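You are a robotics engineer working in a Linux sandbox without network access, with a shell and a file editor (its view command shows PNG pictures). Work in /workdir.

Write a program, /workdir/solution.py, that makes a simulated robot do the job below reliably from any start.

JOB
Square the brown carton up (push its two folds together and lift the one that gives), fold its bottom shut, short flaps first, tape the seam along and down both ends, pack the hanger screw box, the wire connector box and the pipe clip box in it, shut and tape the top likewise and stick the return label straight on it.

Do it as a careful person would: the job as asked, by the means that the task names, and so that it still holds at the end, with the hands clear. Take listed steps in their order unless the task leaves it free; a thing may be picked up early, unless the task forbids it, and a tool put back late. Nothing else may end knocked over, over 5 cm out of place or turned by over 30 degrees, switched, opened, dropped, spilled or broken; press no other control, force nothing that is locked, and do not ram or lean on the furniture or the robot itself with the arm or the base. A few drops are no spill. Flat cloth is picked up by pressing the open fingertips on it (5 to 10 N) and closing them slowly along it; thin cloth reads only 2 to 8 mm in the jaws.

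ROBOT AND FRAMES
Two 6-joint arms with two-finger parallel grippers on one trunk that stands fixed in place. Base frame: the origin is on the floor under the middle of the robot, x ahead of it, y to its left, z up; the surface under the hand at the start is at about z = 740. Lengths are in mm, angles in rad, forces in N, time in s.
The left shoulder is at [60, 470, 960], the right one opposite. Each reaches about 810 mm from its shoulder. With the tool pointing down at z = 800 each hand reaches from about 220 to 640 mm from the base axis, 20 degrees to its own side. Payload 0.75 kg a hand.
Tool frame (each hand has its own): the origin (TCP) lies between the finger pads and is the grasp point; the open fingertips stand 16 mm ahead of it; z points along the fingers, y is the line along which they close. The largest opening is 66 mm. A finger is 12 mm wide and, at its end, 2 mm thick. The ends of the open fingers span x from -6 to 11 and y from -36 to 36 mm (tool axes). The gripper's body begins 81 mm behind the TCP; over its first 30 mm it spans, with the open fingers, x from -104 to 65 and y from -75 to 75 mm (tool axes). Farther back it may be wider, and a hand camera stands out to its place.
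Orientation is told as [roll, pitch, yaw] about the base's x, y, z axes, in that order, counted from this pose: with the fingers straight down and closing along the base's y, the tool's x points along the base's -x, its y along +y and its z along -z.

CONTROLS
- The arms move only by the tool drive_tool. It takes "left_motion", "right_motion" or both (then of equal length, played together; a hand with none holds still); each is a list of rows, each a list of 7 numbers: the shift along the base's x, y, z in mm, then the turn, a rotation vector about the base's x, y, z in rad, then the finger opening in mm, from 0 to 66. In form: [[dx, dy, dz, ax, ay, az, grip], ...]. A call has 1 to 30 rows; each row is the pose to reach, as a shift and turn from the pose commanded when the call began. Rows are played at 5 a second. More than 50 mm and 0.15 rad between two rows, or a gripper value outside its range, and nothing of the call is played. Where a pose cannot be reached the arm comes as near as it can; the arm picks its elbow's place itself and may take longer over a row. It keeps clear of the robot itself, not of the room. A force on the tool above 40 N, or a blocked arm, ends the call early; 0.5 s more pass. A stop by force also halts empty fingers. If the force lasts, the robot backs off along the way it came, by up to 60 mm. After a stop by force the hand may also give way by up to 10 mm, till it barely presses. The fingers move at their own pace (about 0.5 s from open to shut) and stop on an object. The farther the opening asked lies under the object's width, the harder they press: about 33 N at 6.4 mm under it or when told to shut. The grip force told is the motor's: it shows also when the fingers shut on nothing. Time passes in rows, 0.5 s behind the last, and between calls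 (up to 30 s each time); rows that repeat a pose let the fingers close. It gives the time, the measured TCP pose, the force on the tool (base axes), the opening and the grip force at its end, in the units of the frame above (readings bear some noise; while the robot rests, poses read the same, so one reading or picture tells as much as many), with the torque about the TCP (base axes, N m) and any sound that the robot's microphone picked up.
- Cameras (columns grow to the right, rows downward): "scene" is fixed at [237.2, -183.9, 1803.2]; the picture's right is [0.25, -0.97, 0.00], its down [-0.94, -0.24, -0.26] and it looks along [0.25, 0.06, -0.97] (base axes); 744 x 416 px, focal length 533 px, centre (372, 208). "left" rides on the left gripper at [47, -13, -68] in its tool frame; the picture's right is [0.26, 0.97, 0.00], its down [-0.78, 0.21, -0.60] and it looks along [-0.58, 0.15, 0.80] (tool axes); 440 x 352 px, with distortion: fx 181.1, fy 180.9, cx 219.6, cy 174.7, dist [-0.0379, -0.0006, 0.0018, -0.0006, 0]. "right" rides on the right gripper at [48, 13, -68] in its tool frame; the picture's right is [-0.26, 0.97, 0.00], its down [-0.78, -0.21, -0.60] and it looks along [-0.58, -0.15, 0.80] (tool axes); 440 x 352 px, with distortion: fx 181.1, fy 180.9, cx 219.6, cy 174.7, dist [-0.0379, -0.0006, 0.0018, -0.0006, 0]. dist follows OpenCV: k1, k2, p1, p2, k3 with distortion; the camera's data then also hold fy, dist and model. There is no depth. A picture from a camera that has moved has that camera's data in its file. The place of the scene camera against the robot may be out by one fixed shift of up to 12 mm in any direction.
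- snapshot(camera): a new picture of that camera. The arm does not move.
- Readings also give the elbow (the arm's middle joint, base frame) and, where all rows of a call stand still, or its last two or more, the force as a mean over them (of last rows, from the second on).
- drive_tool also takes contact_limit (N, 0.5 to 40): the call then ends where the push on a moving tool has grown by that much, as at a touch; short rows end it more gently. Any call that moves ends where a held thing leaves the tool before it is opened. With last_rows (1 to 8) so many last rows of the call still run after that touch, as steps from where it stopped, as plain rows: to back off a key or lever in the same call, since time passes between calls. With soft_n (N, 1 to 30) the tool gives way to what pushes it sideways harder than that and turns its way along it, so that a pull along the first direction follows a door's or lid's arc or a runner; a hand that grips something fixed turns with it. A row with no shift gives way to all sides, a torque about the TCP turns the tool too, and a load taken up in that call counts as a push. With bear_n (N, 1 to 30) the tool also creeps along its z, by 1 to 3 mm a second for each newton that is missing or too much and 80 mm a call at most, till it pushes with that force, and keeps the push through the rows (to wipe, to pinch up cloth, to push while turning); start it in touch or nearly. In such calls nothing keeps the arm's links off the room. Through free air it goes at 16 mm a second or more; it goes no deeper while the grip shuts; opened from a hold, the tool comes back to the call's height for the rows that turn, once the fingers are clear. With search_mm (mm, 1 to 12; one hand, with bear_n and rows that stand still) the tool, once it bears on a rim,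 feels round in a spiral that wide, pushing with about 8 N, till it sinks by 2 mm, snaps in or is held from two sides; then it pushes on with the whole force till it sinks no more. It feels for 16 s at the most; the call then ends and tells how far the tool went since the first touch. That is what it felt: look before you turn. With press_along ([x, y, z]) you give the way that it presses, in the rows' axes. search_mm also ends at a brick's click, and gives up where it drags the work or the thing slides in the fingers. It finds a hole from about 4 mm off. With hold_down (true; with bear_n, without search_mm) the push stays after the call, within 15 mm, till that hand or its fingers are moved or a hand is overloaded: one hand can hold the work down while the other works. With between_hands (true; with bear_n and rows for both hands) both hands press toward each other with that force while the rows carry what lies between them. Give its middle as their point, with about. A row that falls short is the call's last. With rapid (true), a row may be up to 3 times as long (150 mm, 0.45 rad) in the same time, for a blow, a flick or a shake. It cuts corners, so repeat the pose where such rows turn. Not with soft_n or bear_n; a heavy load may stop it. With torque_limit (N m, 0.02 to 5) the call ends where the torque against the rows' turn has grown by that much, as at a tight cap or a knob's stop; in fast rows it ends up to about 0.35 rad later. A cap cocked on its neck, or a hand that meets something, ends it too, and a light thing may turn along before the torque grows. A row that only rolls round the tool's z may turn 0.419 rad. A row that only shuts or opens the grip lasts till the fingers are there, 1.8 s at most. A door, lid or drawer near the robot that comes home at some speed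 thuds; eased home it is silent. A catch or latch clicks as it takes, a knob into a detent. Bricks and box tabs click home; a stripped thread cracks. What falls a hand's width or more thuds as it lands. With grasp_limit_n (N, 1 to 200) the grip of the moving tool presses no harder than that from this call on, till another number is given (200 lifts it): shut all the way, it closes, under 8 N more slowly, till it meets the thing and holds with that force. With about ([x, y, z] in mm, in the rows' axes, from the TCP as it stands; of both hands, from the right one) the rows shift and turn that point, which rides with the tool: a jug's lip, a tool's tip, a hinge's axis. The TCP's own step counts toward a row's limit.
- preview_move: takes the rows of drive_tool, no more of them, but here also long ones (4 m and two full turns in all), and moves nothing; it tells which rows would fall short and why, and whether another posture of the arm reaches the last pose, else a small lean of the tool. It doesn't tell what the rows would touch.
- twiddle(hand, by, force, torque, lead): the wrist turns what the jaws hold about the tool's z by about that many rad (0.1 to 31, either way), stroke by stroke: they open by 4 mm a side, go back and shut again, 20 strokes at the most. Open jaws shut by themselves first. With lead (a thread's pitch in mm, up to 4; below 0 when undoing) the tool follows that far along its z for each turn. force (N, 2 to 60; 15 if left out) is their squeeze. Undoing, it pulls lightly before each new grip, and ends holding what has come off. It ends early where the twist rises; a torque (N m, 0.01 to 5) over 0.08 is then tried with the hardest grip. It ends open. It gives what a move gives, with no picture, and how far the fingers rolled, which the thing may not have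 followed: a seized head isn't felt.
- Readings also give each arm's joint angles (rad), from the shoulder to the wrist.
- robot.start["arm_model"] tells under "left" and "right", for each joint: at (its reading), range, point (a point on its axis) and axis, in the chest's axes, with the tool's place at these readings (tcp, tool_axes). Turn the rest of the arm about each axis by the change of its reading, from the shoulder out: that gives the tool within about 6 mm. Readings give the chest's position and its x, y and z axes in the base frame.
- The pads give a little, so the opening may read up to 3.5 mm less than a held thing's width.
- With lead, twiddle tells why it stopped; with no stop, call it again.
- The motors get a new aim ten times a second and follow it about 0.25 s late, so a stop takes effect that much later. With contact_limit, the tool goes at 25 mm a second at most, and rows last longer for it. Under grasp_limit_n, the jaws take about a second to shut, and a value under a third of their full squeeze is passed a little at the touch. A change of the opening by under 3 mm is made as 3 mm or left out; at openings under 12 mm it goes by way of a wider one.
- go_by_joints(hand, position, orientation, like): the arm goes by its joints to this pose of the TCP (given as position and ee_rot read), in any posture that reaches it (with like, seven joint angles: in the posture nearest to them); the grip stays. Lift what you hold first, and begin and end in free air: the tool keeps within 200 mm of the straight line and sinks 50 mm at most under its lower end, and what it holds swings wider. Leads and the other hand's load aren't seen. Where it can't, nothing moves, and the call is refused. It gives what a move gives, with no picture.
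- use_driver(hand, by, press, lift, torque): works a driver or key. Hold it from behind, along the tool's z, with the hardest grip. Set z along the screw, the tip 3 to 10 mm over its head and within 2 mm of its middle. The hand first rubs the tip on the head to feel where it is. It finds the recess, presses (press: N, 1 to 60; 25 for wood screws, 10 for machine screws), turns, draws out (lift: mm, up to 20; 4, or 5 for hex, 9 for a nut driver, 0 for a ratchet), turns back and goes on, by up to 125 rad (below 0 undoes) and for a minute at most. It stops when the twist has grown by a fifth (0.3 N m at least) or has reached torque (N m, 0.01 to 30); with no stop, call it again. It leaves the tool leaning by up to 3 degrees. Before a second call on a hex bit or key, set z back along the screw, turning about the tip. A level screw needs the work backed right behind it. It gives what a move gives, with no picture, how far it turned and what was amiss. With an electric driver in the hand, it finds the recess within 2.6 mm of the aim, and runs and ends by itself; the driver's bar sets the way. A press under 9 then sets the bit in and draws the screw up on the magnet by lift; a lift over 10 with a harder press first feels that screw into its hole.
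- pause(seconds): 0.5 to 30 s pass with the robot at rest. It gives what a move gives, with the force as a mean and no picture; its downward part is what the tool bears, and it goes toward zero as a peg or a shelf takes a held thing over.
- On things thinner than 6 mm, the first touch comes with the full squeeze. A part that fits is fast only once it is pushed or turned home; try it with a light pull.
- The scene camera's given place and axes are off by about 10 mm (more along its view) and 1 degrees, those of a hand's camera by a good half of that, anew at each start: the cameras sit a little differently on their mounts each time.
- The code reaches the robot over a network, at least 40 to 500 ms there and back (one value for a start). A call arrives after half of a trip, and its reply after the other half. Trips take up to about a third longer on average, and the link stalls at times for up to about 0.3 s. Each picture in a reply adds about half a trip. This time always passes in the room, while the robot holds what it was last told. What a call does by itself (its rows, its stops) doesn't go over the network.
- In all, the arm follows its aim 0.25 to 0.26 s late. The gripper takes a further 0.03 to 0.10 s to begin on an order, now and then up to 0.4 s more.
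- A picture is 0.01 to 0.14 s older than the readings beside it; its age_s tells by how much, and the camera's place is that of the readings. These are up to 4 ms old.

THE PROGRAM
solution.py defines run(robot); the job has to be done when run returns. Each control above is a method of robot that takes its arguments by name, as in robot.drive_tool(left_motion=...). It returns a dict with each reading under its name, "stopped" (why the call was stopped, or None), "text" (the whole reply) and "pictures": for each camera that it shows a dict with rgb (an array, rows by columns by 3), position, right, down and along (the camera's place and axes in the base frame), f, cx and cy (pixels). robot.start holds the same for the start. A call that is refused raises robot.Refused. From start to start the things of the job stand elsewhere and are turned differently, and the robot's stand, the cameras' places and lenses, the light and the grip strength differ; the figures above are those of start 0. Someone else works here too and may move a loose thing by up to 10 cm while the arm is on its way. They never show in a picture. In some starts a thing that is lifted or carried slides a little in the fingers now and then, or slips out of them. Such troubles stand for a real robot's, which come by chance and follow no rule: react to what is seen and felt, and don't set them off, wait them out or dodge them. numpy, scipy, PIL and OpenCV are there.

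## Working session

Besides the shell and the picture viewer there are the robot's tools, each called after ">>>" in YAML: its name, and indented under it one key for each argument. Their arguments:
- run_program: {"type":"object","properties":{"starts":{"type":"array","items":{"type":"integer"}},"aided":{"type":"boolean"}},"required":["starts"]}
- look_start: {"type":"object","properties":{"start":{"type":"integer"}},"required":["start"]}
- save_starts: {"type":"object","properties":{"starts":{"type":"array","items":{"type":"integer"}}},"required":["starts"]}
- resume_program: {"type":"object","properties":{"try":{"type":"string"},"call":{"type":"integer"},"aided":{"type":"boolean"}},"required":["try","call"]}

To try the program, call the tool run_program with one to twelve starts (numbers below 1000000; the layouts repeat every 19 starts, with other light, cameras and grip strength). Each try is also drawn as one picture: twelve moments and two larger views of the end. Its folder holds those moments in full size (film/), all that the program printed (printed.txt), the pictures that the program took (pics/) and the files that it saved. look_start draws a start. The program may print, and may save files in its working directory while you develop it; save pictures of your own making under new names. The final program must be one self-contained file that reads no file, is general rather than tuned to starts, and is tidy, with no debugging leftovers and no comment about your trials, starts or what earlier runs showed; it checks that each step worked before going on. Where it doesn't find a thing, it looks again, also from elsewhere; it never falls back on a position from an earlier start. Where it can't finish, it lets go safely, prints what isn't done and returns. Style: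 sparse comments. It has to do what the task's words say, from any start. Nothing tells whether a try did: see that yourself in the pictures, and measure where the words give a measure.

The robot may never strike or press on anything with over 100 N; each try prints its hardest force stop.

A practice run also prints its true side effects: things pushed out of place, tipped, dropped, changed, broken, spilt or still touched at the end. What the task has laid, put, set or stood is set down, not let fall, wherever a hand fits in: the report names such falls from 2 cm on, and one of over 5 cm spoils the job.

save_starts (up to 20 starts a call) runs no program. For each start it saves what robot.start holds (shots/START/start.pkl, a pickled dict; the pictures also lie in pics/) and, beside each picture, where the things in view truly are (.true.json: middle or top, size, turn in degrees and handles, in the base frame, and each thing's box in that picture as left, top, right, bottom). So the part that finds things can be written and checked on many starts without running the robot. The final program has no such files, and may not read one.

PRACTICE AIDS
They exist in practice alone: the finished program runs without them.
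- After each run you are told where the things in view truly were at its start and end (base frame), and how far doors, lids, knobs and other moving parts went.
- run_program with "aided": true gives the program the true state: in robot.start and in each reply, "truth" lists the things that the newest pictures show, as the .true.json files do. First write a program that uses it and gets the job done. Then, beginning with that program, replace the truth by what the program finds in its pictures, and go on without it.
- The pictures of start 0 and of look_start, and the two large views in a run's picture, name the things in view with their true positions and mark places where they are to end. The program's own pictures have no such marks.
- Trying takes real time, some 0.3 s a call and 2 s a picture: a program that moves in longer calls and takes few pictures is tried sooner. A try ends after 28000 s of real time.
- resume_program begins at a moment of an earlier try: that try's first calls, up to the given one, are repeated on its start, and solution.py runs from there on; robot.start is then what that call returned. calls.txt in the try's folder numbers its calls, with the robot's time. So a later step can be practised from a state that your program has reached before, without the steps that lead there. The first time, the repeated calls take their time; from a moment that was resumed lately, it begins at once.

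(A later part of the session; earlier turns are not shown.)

View /workdir/v/a.png

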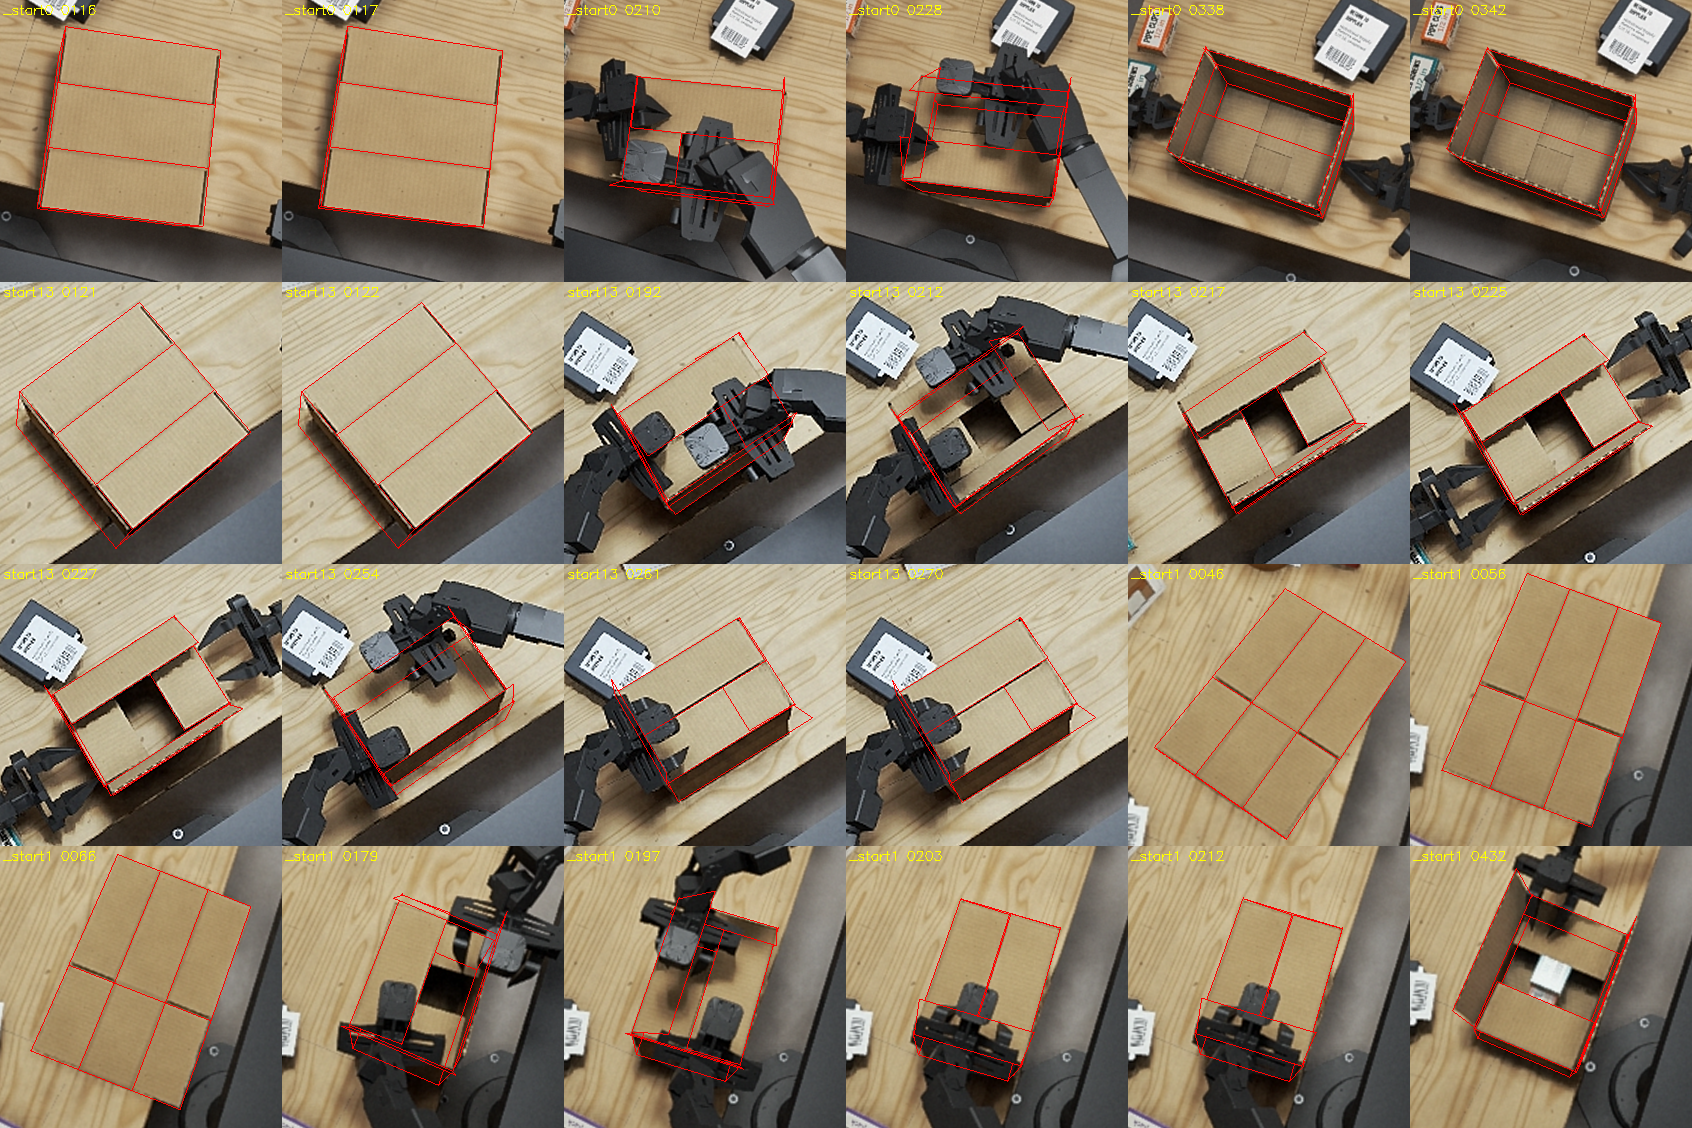

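```bash
cd /workdir && wc -l src/*.py *.py && cat src/a_base.py src/b_world.py
```

```text
   293 src/a_base.py
   136 src/b_world.py
   331 src/c_core.py
    21 src/c_eyes.py
   748 src/d_steps.py
   134 aid.py
    83 aided.py
    27 cfg.py
    57 dev.py
   152 lib.py
    15 lk.py
    17 maps.py
    14 mont.py
     3 solution.py
    10 t1.py
    51 tcal.py
    37 tcal2.py
    26 tcal3.py
    17 tdraw.py
    40 tfin.py
    52 tfit.py
    37 tl.py
    26 tplan.py
  2327 total
"""Erect, tape, pack, shut and label a carton with two arms (mm, degrees, N)."""
import itertools
import math
from contextlib import contextmanager

import cv2
import numpy as np
from scipy.optimize import least_squares

X, Y, Z = np.eye(3)
HANDS = ('left', 'right')
SIDE = {'left': 1, 'right': -1}
DOWN = np.diag([-1., 1, -1])
TABLE = 740.
TIP, WRIST = 16., 199.7
UPPER, FORE, CRANK = np.hypot(300, 60), 300., np.arctan2(60, 300)
RANGE = np.array([[-3.05, 3.05], [-1.81, 1.22], [.04, 3.1], [-3.05, 3.05], [.1, 2.19], [-3.05, 3.05]])
SHOULDER = {h: np.array([60., 470 * SIDE[h], 960]) for h in HANDS}


class Failed(Exception):
    """A step that did not work out."""


# ---------------------------------------------------------------- geometry

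def vec(*a):
    return np.array(a, float)


def norm(v):
    return float(np.linalg.norm(v))


def unit(v):
    return v / np.linalg.norm(v)


def sin(a):
    return np.sin(np.radians(a))


def cos(a):
    return np.cos(np.radians(a))


def wrap(a, period=360):
    return (a + period / 2) % period - period / 2


def heading(a):
    return vec(cos(a), sin(a), 0)


def azimuth(v):
    return np.degrees(np.arctan2(v[1], v[0]))


def level(p, z):
    return vec(p[0], p[1], z)


def rotation(v):
    return cv2.Rodrigues(np.array(v, float))[0]


def turn(axis, a):
    return rotation(axis * np.radians(a))


def rotvec(R):
    v = vec(R[2, 1] - R[1, 2], R[0, 2] - R[2, 0], R[1, 0] - R[0, 1]) / 2
    s, c = norm(v), (np.trace(R) - 1) / 2
    return v * np.arctan2(s, c) / s if s > 1e-9 else cv2.Rodrigues(R)[0].ravel()


def aim(az, tilt, roll=0):
    """Tool that points down, swung up by tilt toward az; at roll 0 its camera is underneath."""
    return turn(Z, az) @ turn(-Y, tilt) @ DOWN @ turn(Z, roll)


def tip_at(p, R):
    return p - TIP * R[:, 2], R


def joints(hand, p, R):
    """Joint angles for a tool pose; a pose too far away gets the stretched arm."""
    w = p - WRIST * R[:, 2] - SHOULDER[hand]
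    d = np.clip(norm(w), 30, UPPER + FORE - .01)
    waist, rise = np.arctan2(w[1], w[0]), np.arctan2(norm(w[:2]), w[2])
    upper = rise - np.arccos((d * d + UPPER ** 2 - FORE ** 2) / (2 * d * UPPER)) - CRANK
    fore = rise + np.arccos((d * d + FORE ** 2 - UPPER ** 2) / (2 * d * FORE))
    M = (rotation(Z * waist) @ rotation(Y * fore)).T @ R
    return vec(waist, upper, fore - upper, np.arctan2(M[1, 2], M[0, 2]),
               np.arccos(np.clip(M[2, 2], -1, 1)), np.arctan2(M[2, 1], -M[2, 0]))


def tool_pose(hand, q):
    p, R = SHOULDER[hand], np.eye(3)
    links = (0 * Z, vec(60, 0, 300), FORE * Z, 0 * Z, 0 * Z, WRIST * Z)
    for axis, link, a in zip((Z, Y, Y, Z, Y, Z), links, q):
        R = R @ rotation(axis * a)
        p = p + R @ link
    return p, R


def offset_pose(hand, pose, offsets):
    """The pose with every joint turned on by its offset."""
    q = joints(hand, *pose)
    (p0, R0), (p1, R1) = tool_pose(hand, q), tool_pose(hand, q + offsets)
    return pose[0] + p1 - p0, R1 @ R0.T @ pose[1]


def stretch(hand, p, R):
    return norm(p - WRIST * R[:, 2] - SHOULDER[hand])


def reaches(hand, p, R, limit=592):
    q = joints(hand, p, R)
    return stretch(hand, p, R) < limit and np.all(q > RANGE[:, 0] + .06) and np.all(q < RANGE[:, 1] - .06)


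def within_reach(hand, p, R, limit=596):
    """The pose, drawn level toward the shoulder as far as the arm needs."""
    w = p - WRIST * R[:, 2] - SHOULDER[hand]
    over = norm(w[:2]) - np.sqrt(max(limit ** 2 - w[2] ** 2, 0))
    return p - max(over, 0) * unit(level(w, 0)), R


def blend(a, b, t):
    return a[0] + t * (b[0] - a[0]), rotation(t * rotvec(b[1] @ a[1].T)) @ a[1]


def row_count(a, b, step, swing):
    return max(1, int(np.ceil(max(norm(b[0] - a[0]) / step, norm(rotvec(b[1] @ a[1].T)) / swing))))


# ---------------------------------------------------------------- moving

HOME = {h: (vec(290, 470 * SIDE[h], 1090), DOWN) for h in HANDS}


class Arms:
    """Keeps track of the commanded poses and turns poses into rows; the joints' offsets are allowed for."""

    def __init__(self, robot):
        self.robot, self.read = robot, robot.start
        self.errors = {h: np.zeros(12) for h in HANDS}
        self.cmd = {h: self.pose(h) for h in HANDS}
        self.jaws = {h: 66. for h in HANDS}
        self.sounds, self.unsure, self.stopped = [], set(), None

    def call(self, control, **args):
        reply = getattr(self.robot, control)(**args)
        if 'left_position' in reply:
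            self.read = reply
        if reply.get('heard'):
            self.sounds.append(str(reply['heard']))
        return reply

    def wait(self, seconds):
        self.call('pause', seconds=seconds)

    def as_read(self, hand, pose):
        return offset_pose(hand, pose, -self.errors[hand][:6])

    def as_true(self, hand, pose):
        return offset_pose(hand, pose, self.errors[hand][:6])

    def reading(self, hand):
        r, p, y = self.read[hand + '_ee_rot']
        return vec(*self.read[hand + '_position']), rotation(Z * y) @ rotation(Y * p) @ rotation(X * r) @ DOWN

    def pose(self, hand):
        return self.as_true(hand, self.reading(hand))

    def tip(self, hand):
        p, R = self.pose(hand)
        return p + TIP * R[:, 2]

    def opening(self, hand):
        return self.read[hand + '_opening']

    def force(self, hand):
        return vec(*self.read[hand + '_ft_force'])

    def sync(self, *hands):
        for h in hands:
            self.cmd[h] = self.pose(h)
            self.unsure.add(h)

    def play(self, paths, **options):
        """Drive through lists of read poses, one a row after the first; False if the robot stopped short."""
        now = {h: path[0] for h, path in paths.items()}
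        for i in range(1, max(map(len, paths.values())), 30):
            part = {h: path[i:i + 30] for h, path in paths.items()}
            rows = {h + '_motion': [[*map(float, p - now[h][0]), *map(float, rotvec(R @ now[h][1].T)), float(self.jaws[h])]
                                    for p, R in part[h]] for h in part}
            reply = self.call('drive_tool', **rows, **options)
            self.stopped = reply['stopped']
            if self.stopped or any('out of reach' in key for key in reply):
                self.sync(*part)
                return False
            for h in part:
                p, R = part[h][-1]
                if 'bear_n' in options and 'between_hands' not in options:
                    d = unit(vec(*options['press_along']))
                    p = p + d * ((self.reading(h)[0] - p) @ d)
                    self.unsure.add(h)
                now[h] = p, R
                self.cmd[h] = self.as_true(h, now[h])
        return True

    def go(self, ways, step=35, swing=.12, rest=0, **options):
        """Straight lines through the given poses of each hand, in step with each other."""
        ways = {h: [self.as_read(h, pose) for pose in [self.cmd[h]] + (way if isinstance(way, list) else [way])]
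                for h, way in ways.items()}
        paths = {h: way[:1] for h, way in ways.items()}
        for k in range(1, max(len(way) for way in ways.values())):
            legs = {h: (way[min(k - 1, len(way) - 1)], way[min(k, len(way) - 1)]) for h, way in ways.items()}
            n = max(row_count(*leg, step, swing) for leg in legs.values())
            for h, leg in legs.items():
                paths[h] += [blend(*leg, j / n) for j in range(1, n + 1)]
        return self.play({h: path + path[-1:] * rest for h, path in paths.items()}, **options)

    def shift(self, hand, by, **options):
        p, R = self.cmd[hand]
        return self.go({hand: within_reach(hand, p + by, R)}, **options)

    def travel(self, ways, pace=1.):
        """Through free air, evenly in the joints, so that no joint runs into its stop."""
        paths = {}
        for h, way in ways.items():
            paths[h], a = [], joints(h, *self.cmd[h])
            for goal in way if isinstance(way, list) else [way]:
                b = joints(h, *within_reach(h, *goal))
                fine = [tool_pose(h, a + t * (b - a)) for t in np.linspace(0, 1, 13)]
                n = max(row_count(u, v, pace * 45 / 12, pace * .135 / 12) for u, v in zip(fine, fine[1:]))
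                paths[h] += [tool_pose(h, a + j / n * (b - a)) for j in range(1, n + 1)]
                a = b
        if not self.go(paths, step=49, swing=.148):
            raise Failed('an arm was stopped on its way')

    def home(self, *hands):
        self.travel({h: HOME[h] for h in hands or HANDS})
        for h in self.unsure & set(hands or HANDS):
            self.call('go_by_joints', hand=h, position=list(HOME[h][0]), orientation=[0, 0, 0])
            self.cmd[h] = self.as_true(h, HOME[h])
            self.unsure.remove(h)

    def settle(self, goals, tolerance=2.5, tries=2):
        """Take out the lag of the soft joints."""
        for _ in range(tries):
            off = {h: goal[0] - self.pose(h)[0] for h, goal in goals.items()}
            if max(map(norm, off.values())) < tolerance:
                break
            self.go({h: within_reach(h, self.cmd[h][0] + off[h] * min(1, 30 / (norm(off[h]) + .1)),
                                     goals[h][1] @ self.pose(h)[1].T @ self.cmd[h][1], 603) for h in goals})

    def land(self, hand, p, R):
        """Come down to a pose from above, allowing for the lag that shows on the way."""
        self.go({hand: within_reach(hand, p + 36 * Z, R)}, step=22)
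        for _ in range(2):
            off = p - self.pose(hand)[0]
            if norm(off) > 4:
                self.shift(hand, off, step=12)

    def grip(self, hand, width, force=200, rows=3):
        self.jaws[hand] = width
        self.go({hand: self.cmd[hand]}, rest=rows, grasp_limit_n=force)

    def press(self, hand, force, along=-Z, tries=5, **options):
        """Creep until the tool bears on something with that force."""
        for _ in range(tries):
            before = self.pose(hand)[0]
            self.go({hand: self.cmd[hand]}, rest=9, bear_n=force, press_along=list(map(float, along)), **options)
            if (self.pose(hand)[0] - before) @ along < 2:
                return True
        return False

    def track(self, ways, lead=None, most=.18, **options):
        """Follow poses one call each, leading with the waist by as much as it lags."""
        lead = lead or dict.fromkeys(ways, 0.)
        for poses in zip(*ways.values()):
            goals = dict(zip(ways, poses))
            swung = {h: within_reach(h, SHOULDER[h] + rotation(Z * lead[h]) @ (p - SHOULDER[h]),
                                     rotation(Z * lead[h]) @ R, 602) for h, (p, R) in goals.items()}
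            if not self.go(swung, **options):
                break
            for h, (p, R) in goals.items():
                arm = level(p - SHOULDER[h], 0)
                lead[h] = np.clip(lead[h] + .9 * (p - self.pose(h)[0]) @ np.cross(Z, arm) / (arm @ arm), -most, most)
        return lead
# ---------------------------------------------------------------- the things

LENGTH, WIDTH, WALL, FLAP, CARD = 240., 170., 94., 85., 4.
ON_FLAPS, ON_BOTTOM = TABLE + 135, TABLE + 53
BOXES = {'hanger screw box': (105, 55, 40), 'wire connector box': (85, 52, 40), 'pipe clip box': (80, 50, 36)}
FEEDER, LABEL, GUN = (120, 118, 75), (114, 76), (330, 125, 65)
FAR_LIMIT, ROBOT_FRONT = 690., 200.
LABEL_PLACE = -41.
# Balls (x, y, z, radius) that wrap the open hand, in its tool frame.
HAND_BALLS = np.array([(0, s * y, z, r) for s in (1, -1) for y, z, r in ((36, 12, 5), (42, -12, 12), (48, -50, 22), (55, -97, 22))]
                      + [(45, 0, -85, 22), (-80, 0, -102, 26), (0, 0, -140, 35), (0, 0, -200, 40)], float)


class Thing:
    """Something on the table: e points along it, f across it."""

    def __init__(self, c, az, size=None):
        self.c, self.az, self.size = vec(*c), az, size
        self.e, self.f = heading(az), heading(az - 90)

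    def at(self, e=0., f=0., z=0.):
        return self.c + e * self.e + f * self.f + z * Z

    def local(self, p):
        return (p - self.c) @ np.stack([self.e, self.f, Z], 1)

    def outline(self):
        return np.array([self.at(i * self.size[0] / 2, j * self.size[1] / 2) for i in np.linspace(-1, 1, 9)
                         for j in np.linspace(-1, 1, 5)])

    def distance(self, p):
        d = self.local(p)
        over = np.stack([abs(d[..., 0]) - self.size[0] / 2, abs(d[..., 1]) - self.size[1] / 2,
                         p[..., 2] - TABLE - self.size[2]], -1)
        return np.linalg.norm(np.maximum(over, 0), axis=-1)


TOP = Thing((0, 0, TABLE), 0, (4000, 4000, 0))


def hand_gap(p, R, things):
    balls = p + HAND_BALLS[:, :3] @ R.T
    return min([(t.distance(balls) - HAND_BALLS[:, 3]).min() for t in things], default=99)


def flap_point(k, flap, radius, angle, along=0., off=5.):
    """On the outer face of an upper flap of the standing carton; angle 90 is shut."""
    out, half, hinge, side = {'left': (k.e, LENGTH / 2 + 1, 47, k.f), 'right': (-k.e, LENGTH / 2 + 1, 47, k.f),
                              'front': (-k.f, WIDTH / 2 + 1, 51.5, k.e), 'back': (k.f, WIDTH / 2 + 1, 51.5, k.e)}[flap]
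    return (k.c + half * out + hinge * Z + along * side + radius * (cos(angle) * Z - sin(angle) * out)
            + off * (cos(angle) * out + sin(angle) * Z))


# What each stage needs round the carton: rectangles (e0, e1, f0, f1) that must be free above a height,
# places (e, f, z) that each wrist must reach, and the least distance of its middle from the table's edge.
FOOT = (-130, 130, -90, 90, 0)
STAGES = {
    'square': dict(free=[(-290, 160, -138, 138, 0), (0, 195, -138, 138, 50), (0, 235, -25, 25, 0),
                         (170, 260, -110, 110, 50), (-430, 0, -60, 60, 0)],
                   left=[(295, 0, 895), (370, 0, 830)], right=[(-70, 0, 1060), (-190, 0, 1110), (-450, 0, 900)],
                   margin=62, wish=None),
    'bottom': dict(free=[FOOT, (-290, 290, -30, 30, 45)],
                   left=[(218, 83, 1150), (221, -115, 1170), (150, 0, 1110)],
                   right=[(-91, -87, 1180), (-87, 46, 1150), (-497, -164, 930), (-340, 0, 875)],
                   margin=108, wish=(395, -60, 90)),
    'top': dict(free=[FOOT, (-400, 340, -45, 35, 45)],
                left=[(210, 100, 1040), (221, -115, 1090), (24, 0, 975), (0, -24, 1020), (90, 0, 1160)],
                right=[(-91, -87, 1100), (-87, 46, 1070), (-497, -164, 850), (-340, 0, 815)],
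                margin=105, wish=(395, 0, 90)),
}


def zone_gaps(centres, az, zones, points):
    """Least distance of points (x, y, top) from the zones, for each carton place."""
    d = points[None, :, :2] - centres[:, None, :2]
    e, f = d @ heading(az)[:2], d @ heading(az - 90)[:2]
    gaps = [np.where(points[:, 2] > TABLE + z, np.maximum(np.maximum(e0 - e, e - e1), np.maximum(f0 - f, f - f1)), 99).min(1)
            for e0, e1, f0, f1, z in zones]
    return np.min(gaps, 0)


def outlines(things):
    return np.array([level(p, TABLE + t.size[2]) for t in things for p in t.outline()])


def plan_place(need, things, edges, now, lane=None):
    """Cost and place of the carton for a stage; with a lane to keep free, it is slid there."""
    edge, left_edge = edges
    wish = need['wish'] or (*now.c[:2], 90)
    centres = np.array([(x, y, 0.) for x in np.arange(330, 560, 5) for y in np.arange(-380, 300 if lane else 120, 10)])
    points, best = outlines(things), None
    for az in range(70, 111, 10) if lane else range(80, 111, 5) if need['wish'] else range(75, 126, 5):
        cost = (.0005 if lane else .004) * np.sum((centres[:, :2] - wish[:2]) ** 2, 1) + (.05 if lane else .3) * (az - wish[2]) ** 2
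        gap = zone_gaps(centres, az, need['free'], points)
        if lane:
            gap = np.minimum(gap, zone_gaps(centres, az, [FOOT], outlines([lane])) + 15)
            for t in .3, .6:
                gap = np.minimum(gap, zone_gaps(now.c + t * (centres - now.c), now.az + t * (az - now.az), [FOOT], points) + 10)
        cost += .25 * np.maximum(0, 40 - gap) ** 2 + 12 * np.maximum(0, 15 - gap) ** 2
        for h in HANDS:
            for e, f, z in need[h]:
                wrist = centres + e * heading(az) + f * heading(az - 90) + z * Z
                cost += np.maximum(0, np.linalg.norm(wrist - SHOULDER[h], axis=1) - 565) ** 2
                cost += (z < 920) * np.maximum(0, ROBOT_FRONT + 100 + f / 2 - wrist[:, 0]) ** 2
        skew = 120 * abs(cos(az))
        cost += .6 * np.maximum(0, edge + need['margin'] + skew - centres[:, 0]) ** 2
        cost += np.maximum(0, ROBOT_FRONT + 150 + skew / 2 - centres[:, 0]) ** 2
        cost += np.maximum(0, centres[:, 0] + 150 + skew - FAR_LIMIT) ** 2
        cost += .5 * np.maximum(0, centres[:, 1] + (135 if lane else 265) - left_edge) ** 2
        i = cost.argmin()
        if best is None or cost[i] < best[0]:
            best = cost[i], Thing(centres[i], az)
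    return best


def label_grip(label, skew, roll, back=0):
    return tip_at(label.at(-40) - back * heading(label.az + skew), aim(label.az + skew, 72, roll))


def plan_label(label, things, edges, now):
    """Which hand takes the label, how, and where the carton must stand to let it."""
    plans = []
    for hand, skew, roll in itertools.product(HANDS, (0, 15, -15, 30, -30), (90, -90)):
        s, other = SIDE[hand], HANDS[hand == 'left']
        poses = [label_grip(label, skew, roll, back) for back in (0, 45)]
        if all(reaches(hand, *pose) for pose in poses):
            p, R = poses[1]
            lane = Thing(p - 105 * R[:, 2] - 20 * R[:, 0], label.az + skew, (200, 170, 100))
            need = {'free': [FOOT, (-330, 330, -45, 35, 45)], 'margin': 92, 'wish': (*now.c[:2], now.az),
                    hand: [(s * (39 + 205 * cos(skew)), LABEL_PLACE - s * 205 * sin(skew), 940), (s * 350, 0, 880)],
                    other: [(-s * 110, LABEL_PLACE, 1005), (-s * 350, 0, 880)]}
            cost, place = plan_place(need, things, edges, now, lane)
            plans.append((cost + .15 * skew ** 2 + max(0, stretch(hand, *poses[0]) - 565) ** 2, hand, skew, roll, place))
    if not plans:
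        raise Failed('the label is out of reach')
    return min(plans, key=lambda plan: plan[0])
```

```bash
cd /workdir && cat src/c_core.py src/c_eyes.py
```

```text
# ---------------------------------------------------------------- pictures

NOTHING, LIT, DARK, CARDBOARD, EDGES = 0, 1, 2, 3, 8


def blur(image, sigma):
    return cv2.GaussianBlur(image, (0, 0), sigma)


def ramp(x, low, high):
    """-1 at low, 1 at high."""
    return np.clip(2 * (x - low) / (high - low) - 1, -1, 1)


def disc(radius):
    return cv2.getStructuringElement(cv2.MORPH_ELLIPSE, (2 * radius + 1,) * 2)


def steps(tones):
    """The contrast across a line through each pixel, for eight directions."""
    layers, (y, x), maps = np.dstack([tones[0], 1.5 * tones[1], tones[2]]), np.mgrid[-6:7, -6:7], []
    for a in np.arange(8) * 22.5:
        along, across = x * cos(a) + y * sin(a), y * cos(a) - x * sin(a)
        kernel = across * np.exp(-(along / 3) ** 2 / 2 - (across / .8) ** 2 / 2)
        maps.append(np.linalg.norm(cv2.filter2D(layers, -1, kernel / abs(kernel).sum() * 2), axis=2))
    return np.maximum(np.array(maps) - np.mean(maps, 0), 0)


def edge_maps(contrast, faint):
    return np.array([blur(step / (step + faint), .7) for step in contrast]) - .12


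def maximise(score, start, spread, rounds=14, count=40):
    """Cross-entropy search; gives the best score and its parameters."""
    random, mean, root = np.random.default_rng(1), vec(*start), np.diag(vec(*spread))
    best = score(mean), mean
    weights = np.log(count // 4 + .5) - np.log(np.arange(1, count // 4 + 1))
    weights /= weights.sum()
    for _ in range(rounds):
        steps = random.standard_normal((count, len(mean))) @ root.T
        scores = np.array([score(mean + step) for step in steps])
        good = steps[np.argsort(-scores)[:len(weights)]]
        if scores.max() > best[0]:
            best = scores.max(), mean + good[0]
        mean = mean + weights @ good
        root = np.linalg.cholesky(.5 * root @ root.T + .5 * (good.T * weights) @ good + 1e-9 * np.eye(len(mean)))
    return best


class View:
    """A picture with its pinhole camera; painted models are scored against its maps of evidence."""

    def __init__(self, rgb, eye, axes, focal, centre):
        self.rgb, self.eye, self.axes, self.focal, self.centre = rgb, eye, axes, focal, centre
        self.shape = rgb.shape[:2]

    @classmethod
    def of(cls, picture):
        rgb, focal = picture['rgb'], vec(picture['f'], picture.get('fy', picture['f']))
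        centre = vec(picture['cx'], picture['cy'])
        if 'dist' in picture:
            lens = np.array([[focal[0], 0, centre[0]], [0, focal[1], centre[1]], [0, 0, 1]])
            rgb = cv2.undistort(np.ascontiguousarray(rgb), lens, vec(*picture['dist']))
        u, _, vt = np.linalg.svd(np.array([picture[key] for key in ('right', 'down', 'along')], float).T)
        return cls(rgb, vec(*picture['position']), u @ vt, focal, centre)

    def moved(self, shift, swing=np.zeros(3)):
        return View(self.rgb, self.eye + shift, rotation(swing) @ self.axes, self.focal, self.centre)

    def carried(self, old, new, slip):
        """A hand's camera, taken from one tool pose to another, with the error of its mount."""
        eye, axes = old[1].T @ (self.eye - old[0]) + slip[:3], rotation(slip[3:]) @ old[1].T @ self.axes
        return View(self.rgb, new[0] + new[1] @ eye, new[1] @ axes, self.focal, self.centre)

    def project(self, points):
        d = (points - self.eye) @ self.axes
        return d[..., :2] / np.maximum(d[..., 2:], 5) * self.focal + self.centre

    def rays(self, pixels):
        d = (pixels - self.centre) / self.focal
        return np.concatenate([d, np.ones_like(d[..., :1])], -1) @ self.axes.T

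    def on_level(self, pixels, z):
        rays = self.rays(pixels)
        return self.eye + rays * ((z - self.eye[2]) / np.minimum(rays[..., 2], -.01))[..., None]

    def facing(self, point, span, grain):
        """The picture as if turned to a point: span mm wide there, at grain mm a pixel."""
        along, n = unit(point - self.eye), int(span / grain)
        right = unit(np.cross(self.axes[:, 1], along))
        view = View(np.zeros((n, n)), self.eye, np.stack([right, np.cross(along, right), along], 1),
                    vec(1, 1) * norm(point - self.eye) / grain, vec(n, n) / 2)
        source = self.project(self.eye + 100 * view.rays(view.pixels())).astype(np.float32)
        view.rgb = cv2.remap(self.rgb, source, None, cv2.INTER_CUBIC)
        return view

    def sample(self, image, points):
        return cv2.remap(image, self.project(points).astype(np.float32), None, cv2.INTER_LINEAR)

    def pixels(self):
        return np.indices(self.shape)[::-1].transpose(1, 2, 0).astype(float)

    def tones(self, sigma=.8):
        """Logarithms of brightness, of red over green and of green over blue."""
        r, g, b = np.log(blur(self.rgb.astype(np.float32), sigma) + 8).transpose(2, 0, 1)
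        return np.array([(r + g + b) / 3, r - g, g - b])

    def weigh(self, regions, edges):
        self.maps = np.zeros((EDGES + 8, *self.shape), np.float32)
        self.maps[1:1 + len(regions)], self.maps[EDGES:] = regions, edges
        self.index = np.arange(self.maps[0].size).reshape(self.shape)

    def paint(self, faces):
        """Faces are (corners, map, outlined), farthest first; two corners make a line."""
        canvas = np.zeros(self.shape, np.uint8)
        pixels, at = np.rint(16 * self.project(np.concatenate([face[0] for face in faces]))).astype(np.int32), 0
        for corners, code, outlined in faces:
            ring, at = pixels[at:at + len(corners)], at + len(corners)
            if len(ring) > 2:
                cv2.fillConvexPoly(canvas, ring, int(code), 8, 4)
            if outlined:
                ring = ring.tolist()
                for a, b in zip(ring, ring[1:] + ring[:1]):
                    cv2.line(canvas, a, b, EDGES + round(math.atan2(b[1] - a[1], b[0] - a[0]) * 8 / math.pi) % 8, 1, 8, 4)
        return canvas

    def score(self, faces):
        canvas = self.paint(faces)
        x, y, w, h = cv2.boundingRect(canvas)
        part = np.s_[y:y + h, x:x + w]
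        return float(self.maps.take(canvas[part] * np.int32(self.index.size) + self.index[part]).sum())


def panel(view, origin, u, v):
    """A face of the carton, dark where it stands steeply."""
    n = np.array([u[1] * v[2] - u[2] * v[1], u[2] * v[0] - u[0] * v[2], u[0] * v[1] - u[1] * v[0]])
    up = n[2] / math.sqrt(n @ n) * (1 if n @ (view.eye - origin) > 0 else -1)
    return np.array([origin, origin + u, origin + u + v, origin + v]), LIT if up > .7 else DARK if up < .25 else CARDBOARD, True


def lying_faces(view, x, y, az, angle):
    k = Thing((x, y, TABLE + 3), az)
    angle = max(angle, 0)
    rise = (WIDTH + 3) * sin(angle) * Z - (WIDTH - 3) * cos(angle) * k.e
    left, right, across = k.at(LENGTH / 2 + 1, -137), k.at(-LENGTH / 2 - 1, -137), 274 * k.f
    walls = [(left, right - left), (right + 3 * Z, rise), (left + 3 * Z, rise), (left + 3 * Z + rise, right - left)]
    if angle > 45 and k.local(view.eye)[0] < -LENGTH / 2:
        walls[1:3] = walls[2], walls[1]
    faces = []
    for i, (origin, u) in enumerate(walls):
        corners, shade, _ = panel(view, origin, u, across)
        faces.append((corners, shade if i or angle < 15 else CARDBOARD, True))
        if i > 1 and shade == LIT:
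            faces += [(np.array([origin, origin + u]) + t * across, NOTHING, True) for t in (.32, .68)]
    return faces


def standing_faces(view, height, x, y, az, shear, *angles):
    """Walls, then flaps (left, right, front, back); shear turns the short walls."""
    k = Thing((x, y, height), az)
    e, f = (LENGTH / 2 + 2) * k.e, (WIDTH / 2 + 2) * heading(az - 90 + shear)
    walls, flaps = [], []
    for (middle, half, hinge), angle in zip(((e, f, 47), (-e, f, 47), (-f, e, 51), (f, e, 51)), angles):
        out = vec(half[1], -half[0], 0) / math.sqrt(half @ half)
        out *= 1 if out @ middle > 0 else -1
        origin = k.c + middle - half + hinge * Z
        walls.append(panel(view, origin, 2 * half, (TABLE - origin[2]) * Z))
        flaps.append(panel(view, origin + .02 * half, 1.96 * half, (FLAP + 1) * (cos(angle) * Z - sin(angle) * out)))
    order = np.argsort([min(angle, 90) + 8 * (i < 2) for i, angle in enumerate(angles)])[::-1]
    return walls + [flaps[i] for i in order]


def carton_view(view, empty, point, span=520):
    """Evidence for card: steep faces are dark, level ones smooth, and all hide the wood's grain; the grey robot says nothing."""
    view = view.facing(point, span, 2.)
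    tones, old = view.tones(), empty.facing(point, span, 2.).tones()
    known = cv2.erode(np.float32(old[0] > 2.5), disc(4))
    light, warm = tones[0], tones[1] + tones[2]
    wood = (warm > .6 * np.percentile(warm, 75)) & (light > np.percentile(light, 85) - .35)
    light, warm = light - np.median(light[wood]), warm / np.median(warm[wood])
    brown = ramp(warm, .3, .7) / 2 + .5
    ripple, grain = (np.clip(t - blur(t, 2), -.05, .05) for t in (tones[0], old[0]))
    rough = cv2.erode(cv2.blur(abs(ripple), (7, 7)), disc(5)) / np.median(abs(ripple[wood]))
    change = blur(np.linalg.norm(tones - old, axis=0), 1)
    same = known * np.maximum(np.clip(blur(ripple * grain, 2.5) / (blur(grain * grain, 2.5) + 6e-5), 0, 1),
                              ramp(change, .06, .025) / 2 + .5)
    lit = np.minimum(ramp(light, -1., -.5), .3 * ramp(rough, 1., .4) + .2 * known)
    dark = np.minimum(.5 * ramp(light, -.2, -.55), ramp(warm, .7, 1.2) + .3)
    regions = [brown * evidence * (1 - same) - same for evidence in (lit, dark, np.maximum(np.maximum(lit, dark), 0) * .7 - .03)]
    contrast = steps(tones)
    contrast = np.where(known > 0, np.minimum(contrast, steps(tones - old)), contrast)
    view.weigh(regions, 7 * edge_maps(contrast, .035) * cv2.dilate(brown, disc(1)) * (.5 + known / 2))
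    return view


# ---------------------------------------------------------------- calibration

def ground(z=TABLE, grain=2.):
    x, y = np.meshgrid(np.arange(150, 760, grain), np.arange(-880, 540, grain))
    return np.dstack([x, y, np.full_like(x, z)])


def wood_grain(view, points):
    """The pattern of the table as seen from above, and where it shows well."""
    light, red, yellow = view.tones(1.)
    wood = np.float32((red > 0) & (red + yellow > .15) & (red + yellow < 1.1) & (light > np.percentile(light, 90) - 1.3))
    d, top = points - view.eye, view.sample(light, points)
    return (np.clip(blur(top, .8) - blur(top, 3), -.06, .06),
            view.sample(wood, points) * (np.linalg.norm(d, axis=2) < -2.1 * d[..., 2]) * (d @ view.axes[:, 2] > 0))


def match_grain(scene, view, points, reach, half=12):
    """Pixels of the two pictures that show the same patches of the table, with their heights."""
    whole, (part, clear) = wood_grain(scene, points)[0], wood_grain(view, points)
    pairs, m = [], half + reach
    spots = np.argwhere(cv2.blur(clear, (2 * half + 1,) * 2)[m:-m:7, m:-m:7] > .93) * 7 + m
    for i, j in spots[::1 + len(spots) // 160]:
        fit = cv2.matchTemplate(whole[i - m:i + m + 1, j - m:j + m + 1], part[i - half:i + half + 1, j - half:j + half + 1],
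                                cv2.TM_CCOEFF_NORMED)
        _, best, _, (x, y) = cv2.minMaxLoc(fit)
        if best > .6 and 0 < min(x, y) and max(x, y) < 2 * reach:
            pairs.append([*scene.project(points[i + y - reach, j + x - reach]), *view.project(points[i, j]), points[i, j, 2]])
    return np.reshape(pairs, (-1, 5))


FINGER_CORNERS = np.array([[6, 34.3, TIP], [6, -34.3, TIP]])


def finger_corners(views, pose):
    """The open fingers' corners in a hand's pictures: black in all of them."""
    view, (p, R) = views[0], pose
    grey = blur(np.max([v.rgb.mean(2) for v in views], 0), 1)
    blobs, corners = cv2.connectedComponents(np.uint8(grey < .38 * np.percentile(grey, 75)))[1], []
    for corner in FINGER_CORNERS:
        at, *ends = view.project(p + (corner + [[0, 0, 0], [-11, 0, 0], [3, .35 * corner[1], -20]]) @ R.T)
        near = blobs * (np.linalg.norm(view.pixels() - at, axis=2) < 50)
        if not near.any():
            raise Failed('a finger does not show in its camera')
        finger = view.pixels()[near == np.bincount(near[near > 0]).argmax()]
        corners.append(finger[np.argmin(finger @ sum(unit(end - at) for end in ends))])
    return np.array(corners)


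def calibrate(scene, shots, points):
    """Errors of the scene camera, the joints and the hand cameras that make all pictures of the table agree."""
    spread = np.r_[12, 12, 15, [.017] * 3, np.tile([.015, .012, .012, .05, .04, .06, 5, 5, 5, .01, .01, .01], 2)]
    corners = {h: finger_corners([view for view, _ in shots[h]], shots[h][0][1]) for h in HANDS}

    def split(z):
        camera, *hands = np.split(z * spread, [6, 18])
        return camera, dict(zip(HANDS, hands))

    def views(z):
        camera, errors = split(z)
        return scene.moved(camera[:3], camera[3:]), [view.carried(pose, offset_pose(h, pose, errors[h][:6]), errors[h][6:])
                                                     for h in HANDS for view, pose in shots[h]]

    def misfit(z):
        above, below = views(z)
        return np.concatenate([(view.on_level(m[:, 2:4], m[:, 4]) - above.on_level(m[:, :2], m[:, 4]))[:, :2]
                               for view, m in zip(below, matches)])

    def residuals(z, scale):
        errors, miss = split(z)[1], misfit(z)
        size = np.linalg.norm(miss, axis=1, keepdims=True) / scale + 1e-9
        tips = [shots[h][0][0].carried(shots[h][0][1], (0 * Z, np.eye(3)), errors[h][6:]).project(FINGER_CORNERS) - corners[h]
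                for h in HANDS]
        return np.r_[(miss * np.sqrt(np.log1p(size ** 2)) / size).ravel() / 6, np.ravel(tips) / 1.5, z]

    z = np.zeros(len(spread))
    for reach, scale in (30, 12), (12, 4), (5, 2.5):
        above, below = views(z)
        matches = [match_grain(above, view, points, reach) for view in below]
        z = least_squares(residuals, z, args=(scale,), max_nfev=12, ftol=1e-4).x
    good = np.linalg.norm(misfit(z), axis=1) < 4
    log('calibrated', good.sum(), len(good), [len(m) for m in matches], z)
    if good.sum() < max(150, .5 * len(good)):
        raise Failed('the cameras do not agree')
    return split(z)


# ---------------------------------------------------------------- finding things

def find_flat(scene, empty):
    view = carton_view(scene, empty, vec(450, -330, TABLE), 1000)

    def score(x):
        return view.score(lying_faces(view, *x, 1))

    places = itertools.product(range(320, 640, 30), range(-480, -60, 30), range(60, 130, 10))
    best, x = max((maximise(score, seed, (12, 12, 4), 10, 24) for seed in sorted(places, key=score)[-4:]), key=lambda fit: fit[0])
    return fit_lying(scene, empty, vec(*x, 2), False)


def surprise(x, expected, spread):
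    """A bounded price for straying from what is expected, so that clear evidence still wins."""
    return 220 * np.sum(1 - 1 / (1 + ((x - expected) / spread) ** 2))


def fit_lying(scene, empty, guess, wide):
    view = carton_view(scene, empty, vec(guess[0], guess[1] - 60, TABLE + 60), 720)

    def score(x):
        return view.score(lying_faces(view, *x)) - 3 * surprise(x[3], guess[3], 12)

    seeds = [(guess, (6, 6, 2, 3))]
    if wide:
        places = [guess + (dx, dy, da, angle - guess[3]) for dx in (-100, -50, 0, 50, 100) for dy in range(-120, 121, 40)
                  for da in (-15, 0, 15) for angle in (1, 25, 50, 70, 90)]
        seeds += [(seed, (20, 20, 6, 8)) for seed in sorted(places, key=score)[-3:]]
    best, x = max((maximise(score, *seed, 12, 28) for seed in seeds), key=lambda fit: fit[0])
    return maximise(score, x, (2, 2, .7, 2), 6, 20)


def fit_standing(scene, empty, height, guess):
    view = carton_view(scene, empty, vec(guess[0], guess[1], height))

    def score(x):
        return (view.score(standing_faces(view, height, *x)) - 4 * x[3] ** 2 - surprise(x[4:], guess[4:], 15)
                - surprise(x[:3], guess[:3], (25, 25, 8)))

    def flaps(x):
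        for i in 6, 7, 4, 5:
            x = max((np.r_[x[:i], angle, x[i + 1:]] for angle in range(-42, 115, 6)), key=score)
        return x

    fits = []
    for seed in guess, flaps(guess):
        x = maximise(score, seed, (18, 18, 5, 1, 3, 3, 3, 3), 8, 28)[1]
        fits.append(maximise(score, flaps(x), (4, 4, 1.5, 1.5, 5, 5, 5, 5), 10, 28))
    return maximise(score, flaps(max(fits, key=lambda fit: fit[0])[1]), (2, 2, 1, 1, 3, 3, 3, 3), 8, 28)
class Eyes(Arms):
    pass

def find_tip(view, p, R):
    """Where the shut fingers' black point shows, as a shift from where it is read, or None."""
    tip = p + TIP * R[:, 2]
    view = view.facing(tip, 190, 1.)
    light, red, yellow = view.tones(1.)
    black = np.minimum(ramp(light - np.percentile(light, 70), -.45, -.95), ramp(red + yellow, .4, .15))
    along, across = R[:, 2], R[:, 1]
    view.weigh([black, -black], 0)

    def score(x):
        point = tip + view.axes[:, :2] @ x
        wedges = [np.array([point + grow * along, point - 34 * along + width * across, point - 34 * along - width * across])
                  for grow, width in ((22, 22), (3, 11))]
        return view.score([(wedges[0], 2, False), (wedges[1], 1, False)])

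    seed = max((vec(i, j) for i in range(-42, 43, 6) for j in range(-42, 43, 6)), key=score)
    best, x = maximise(score, seed, (3, 3), 6, 20)
    return best, tip + view.axes[:, :2] @ x, view
```

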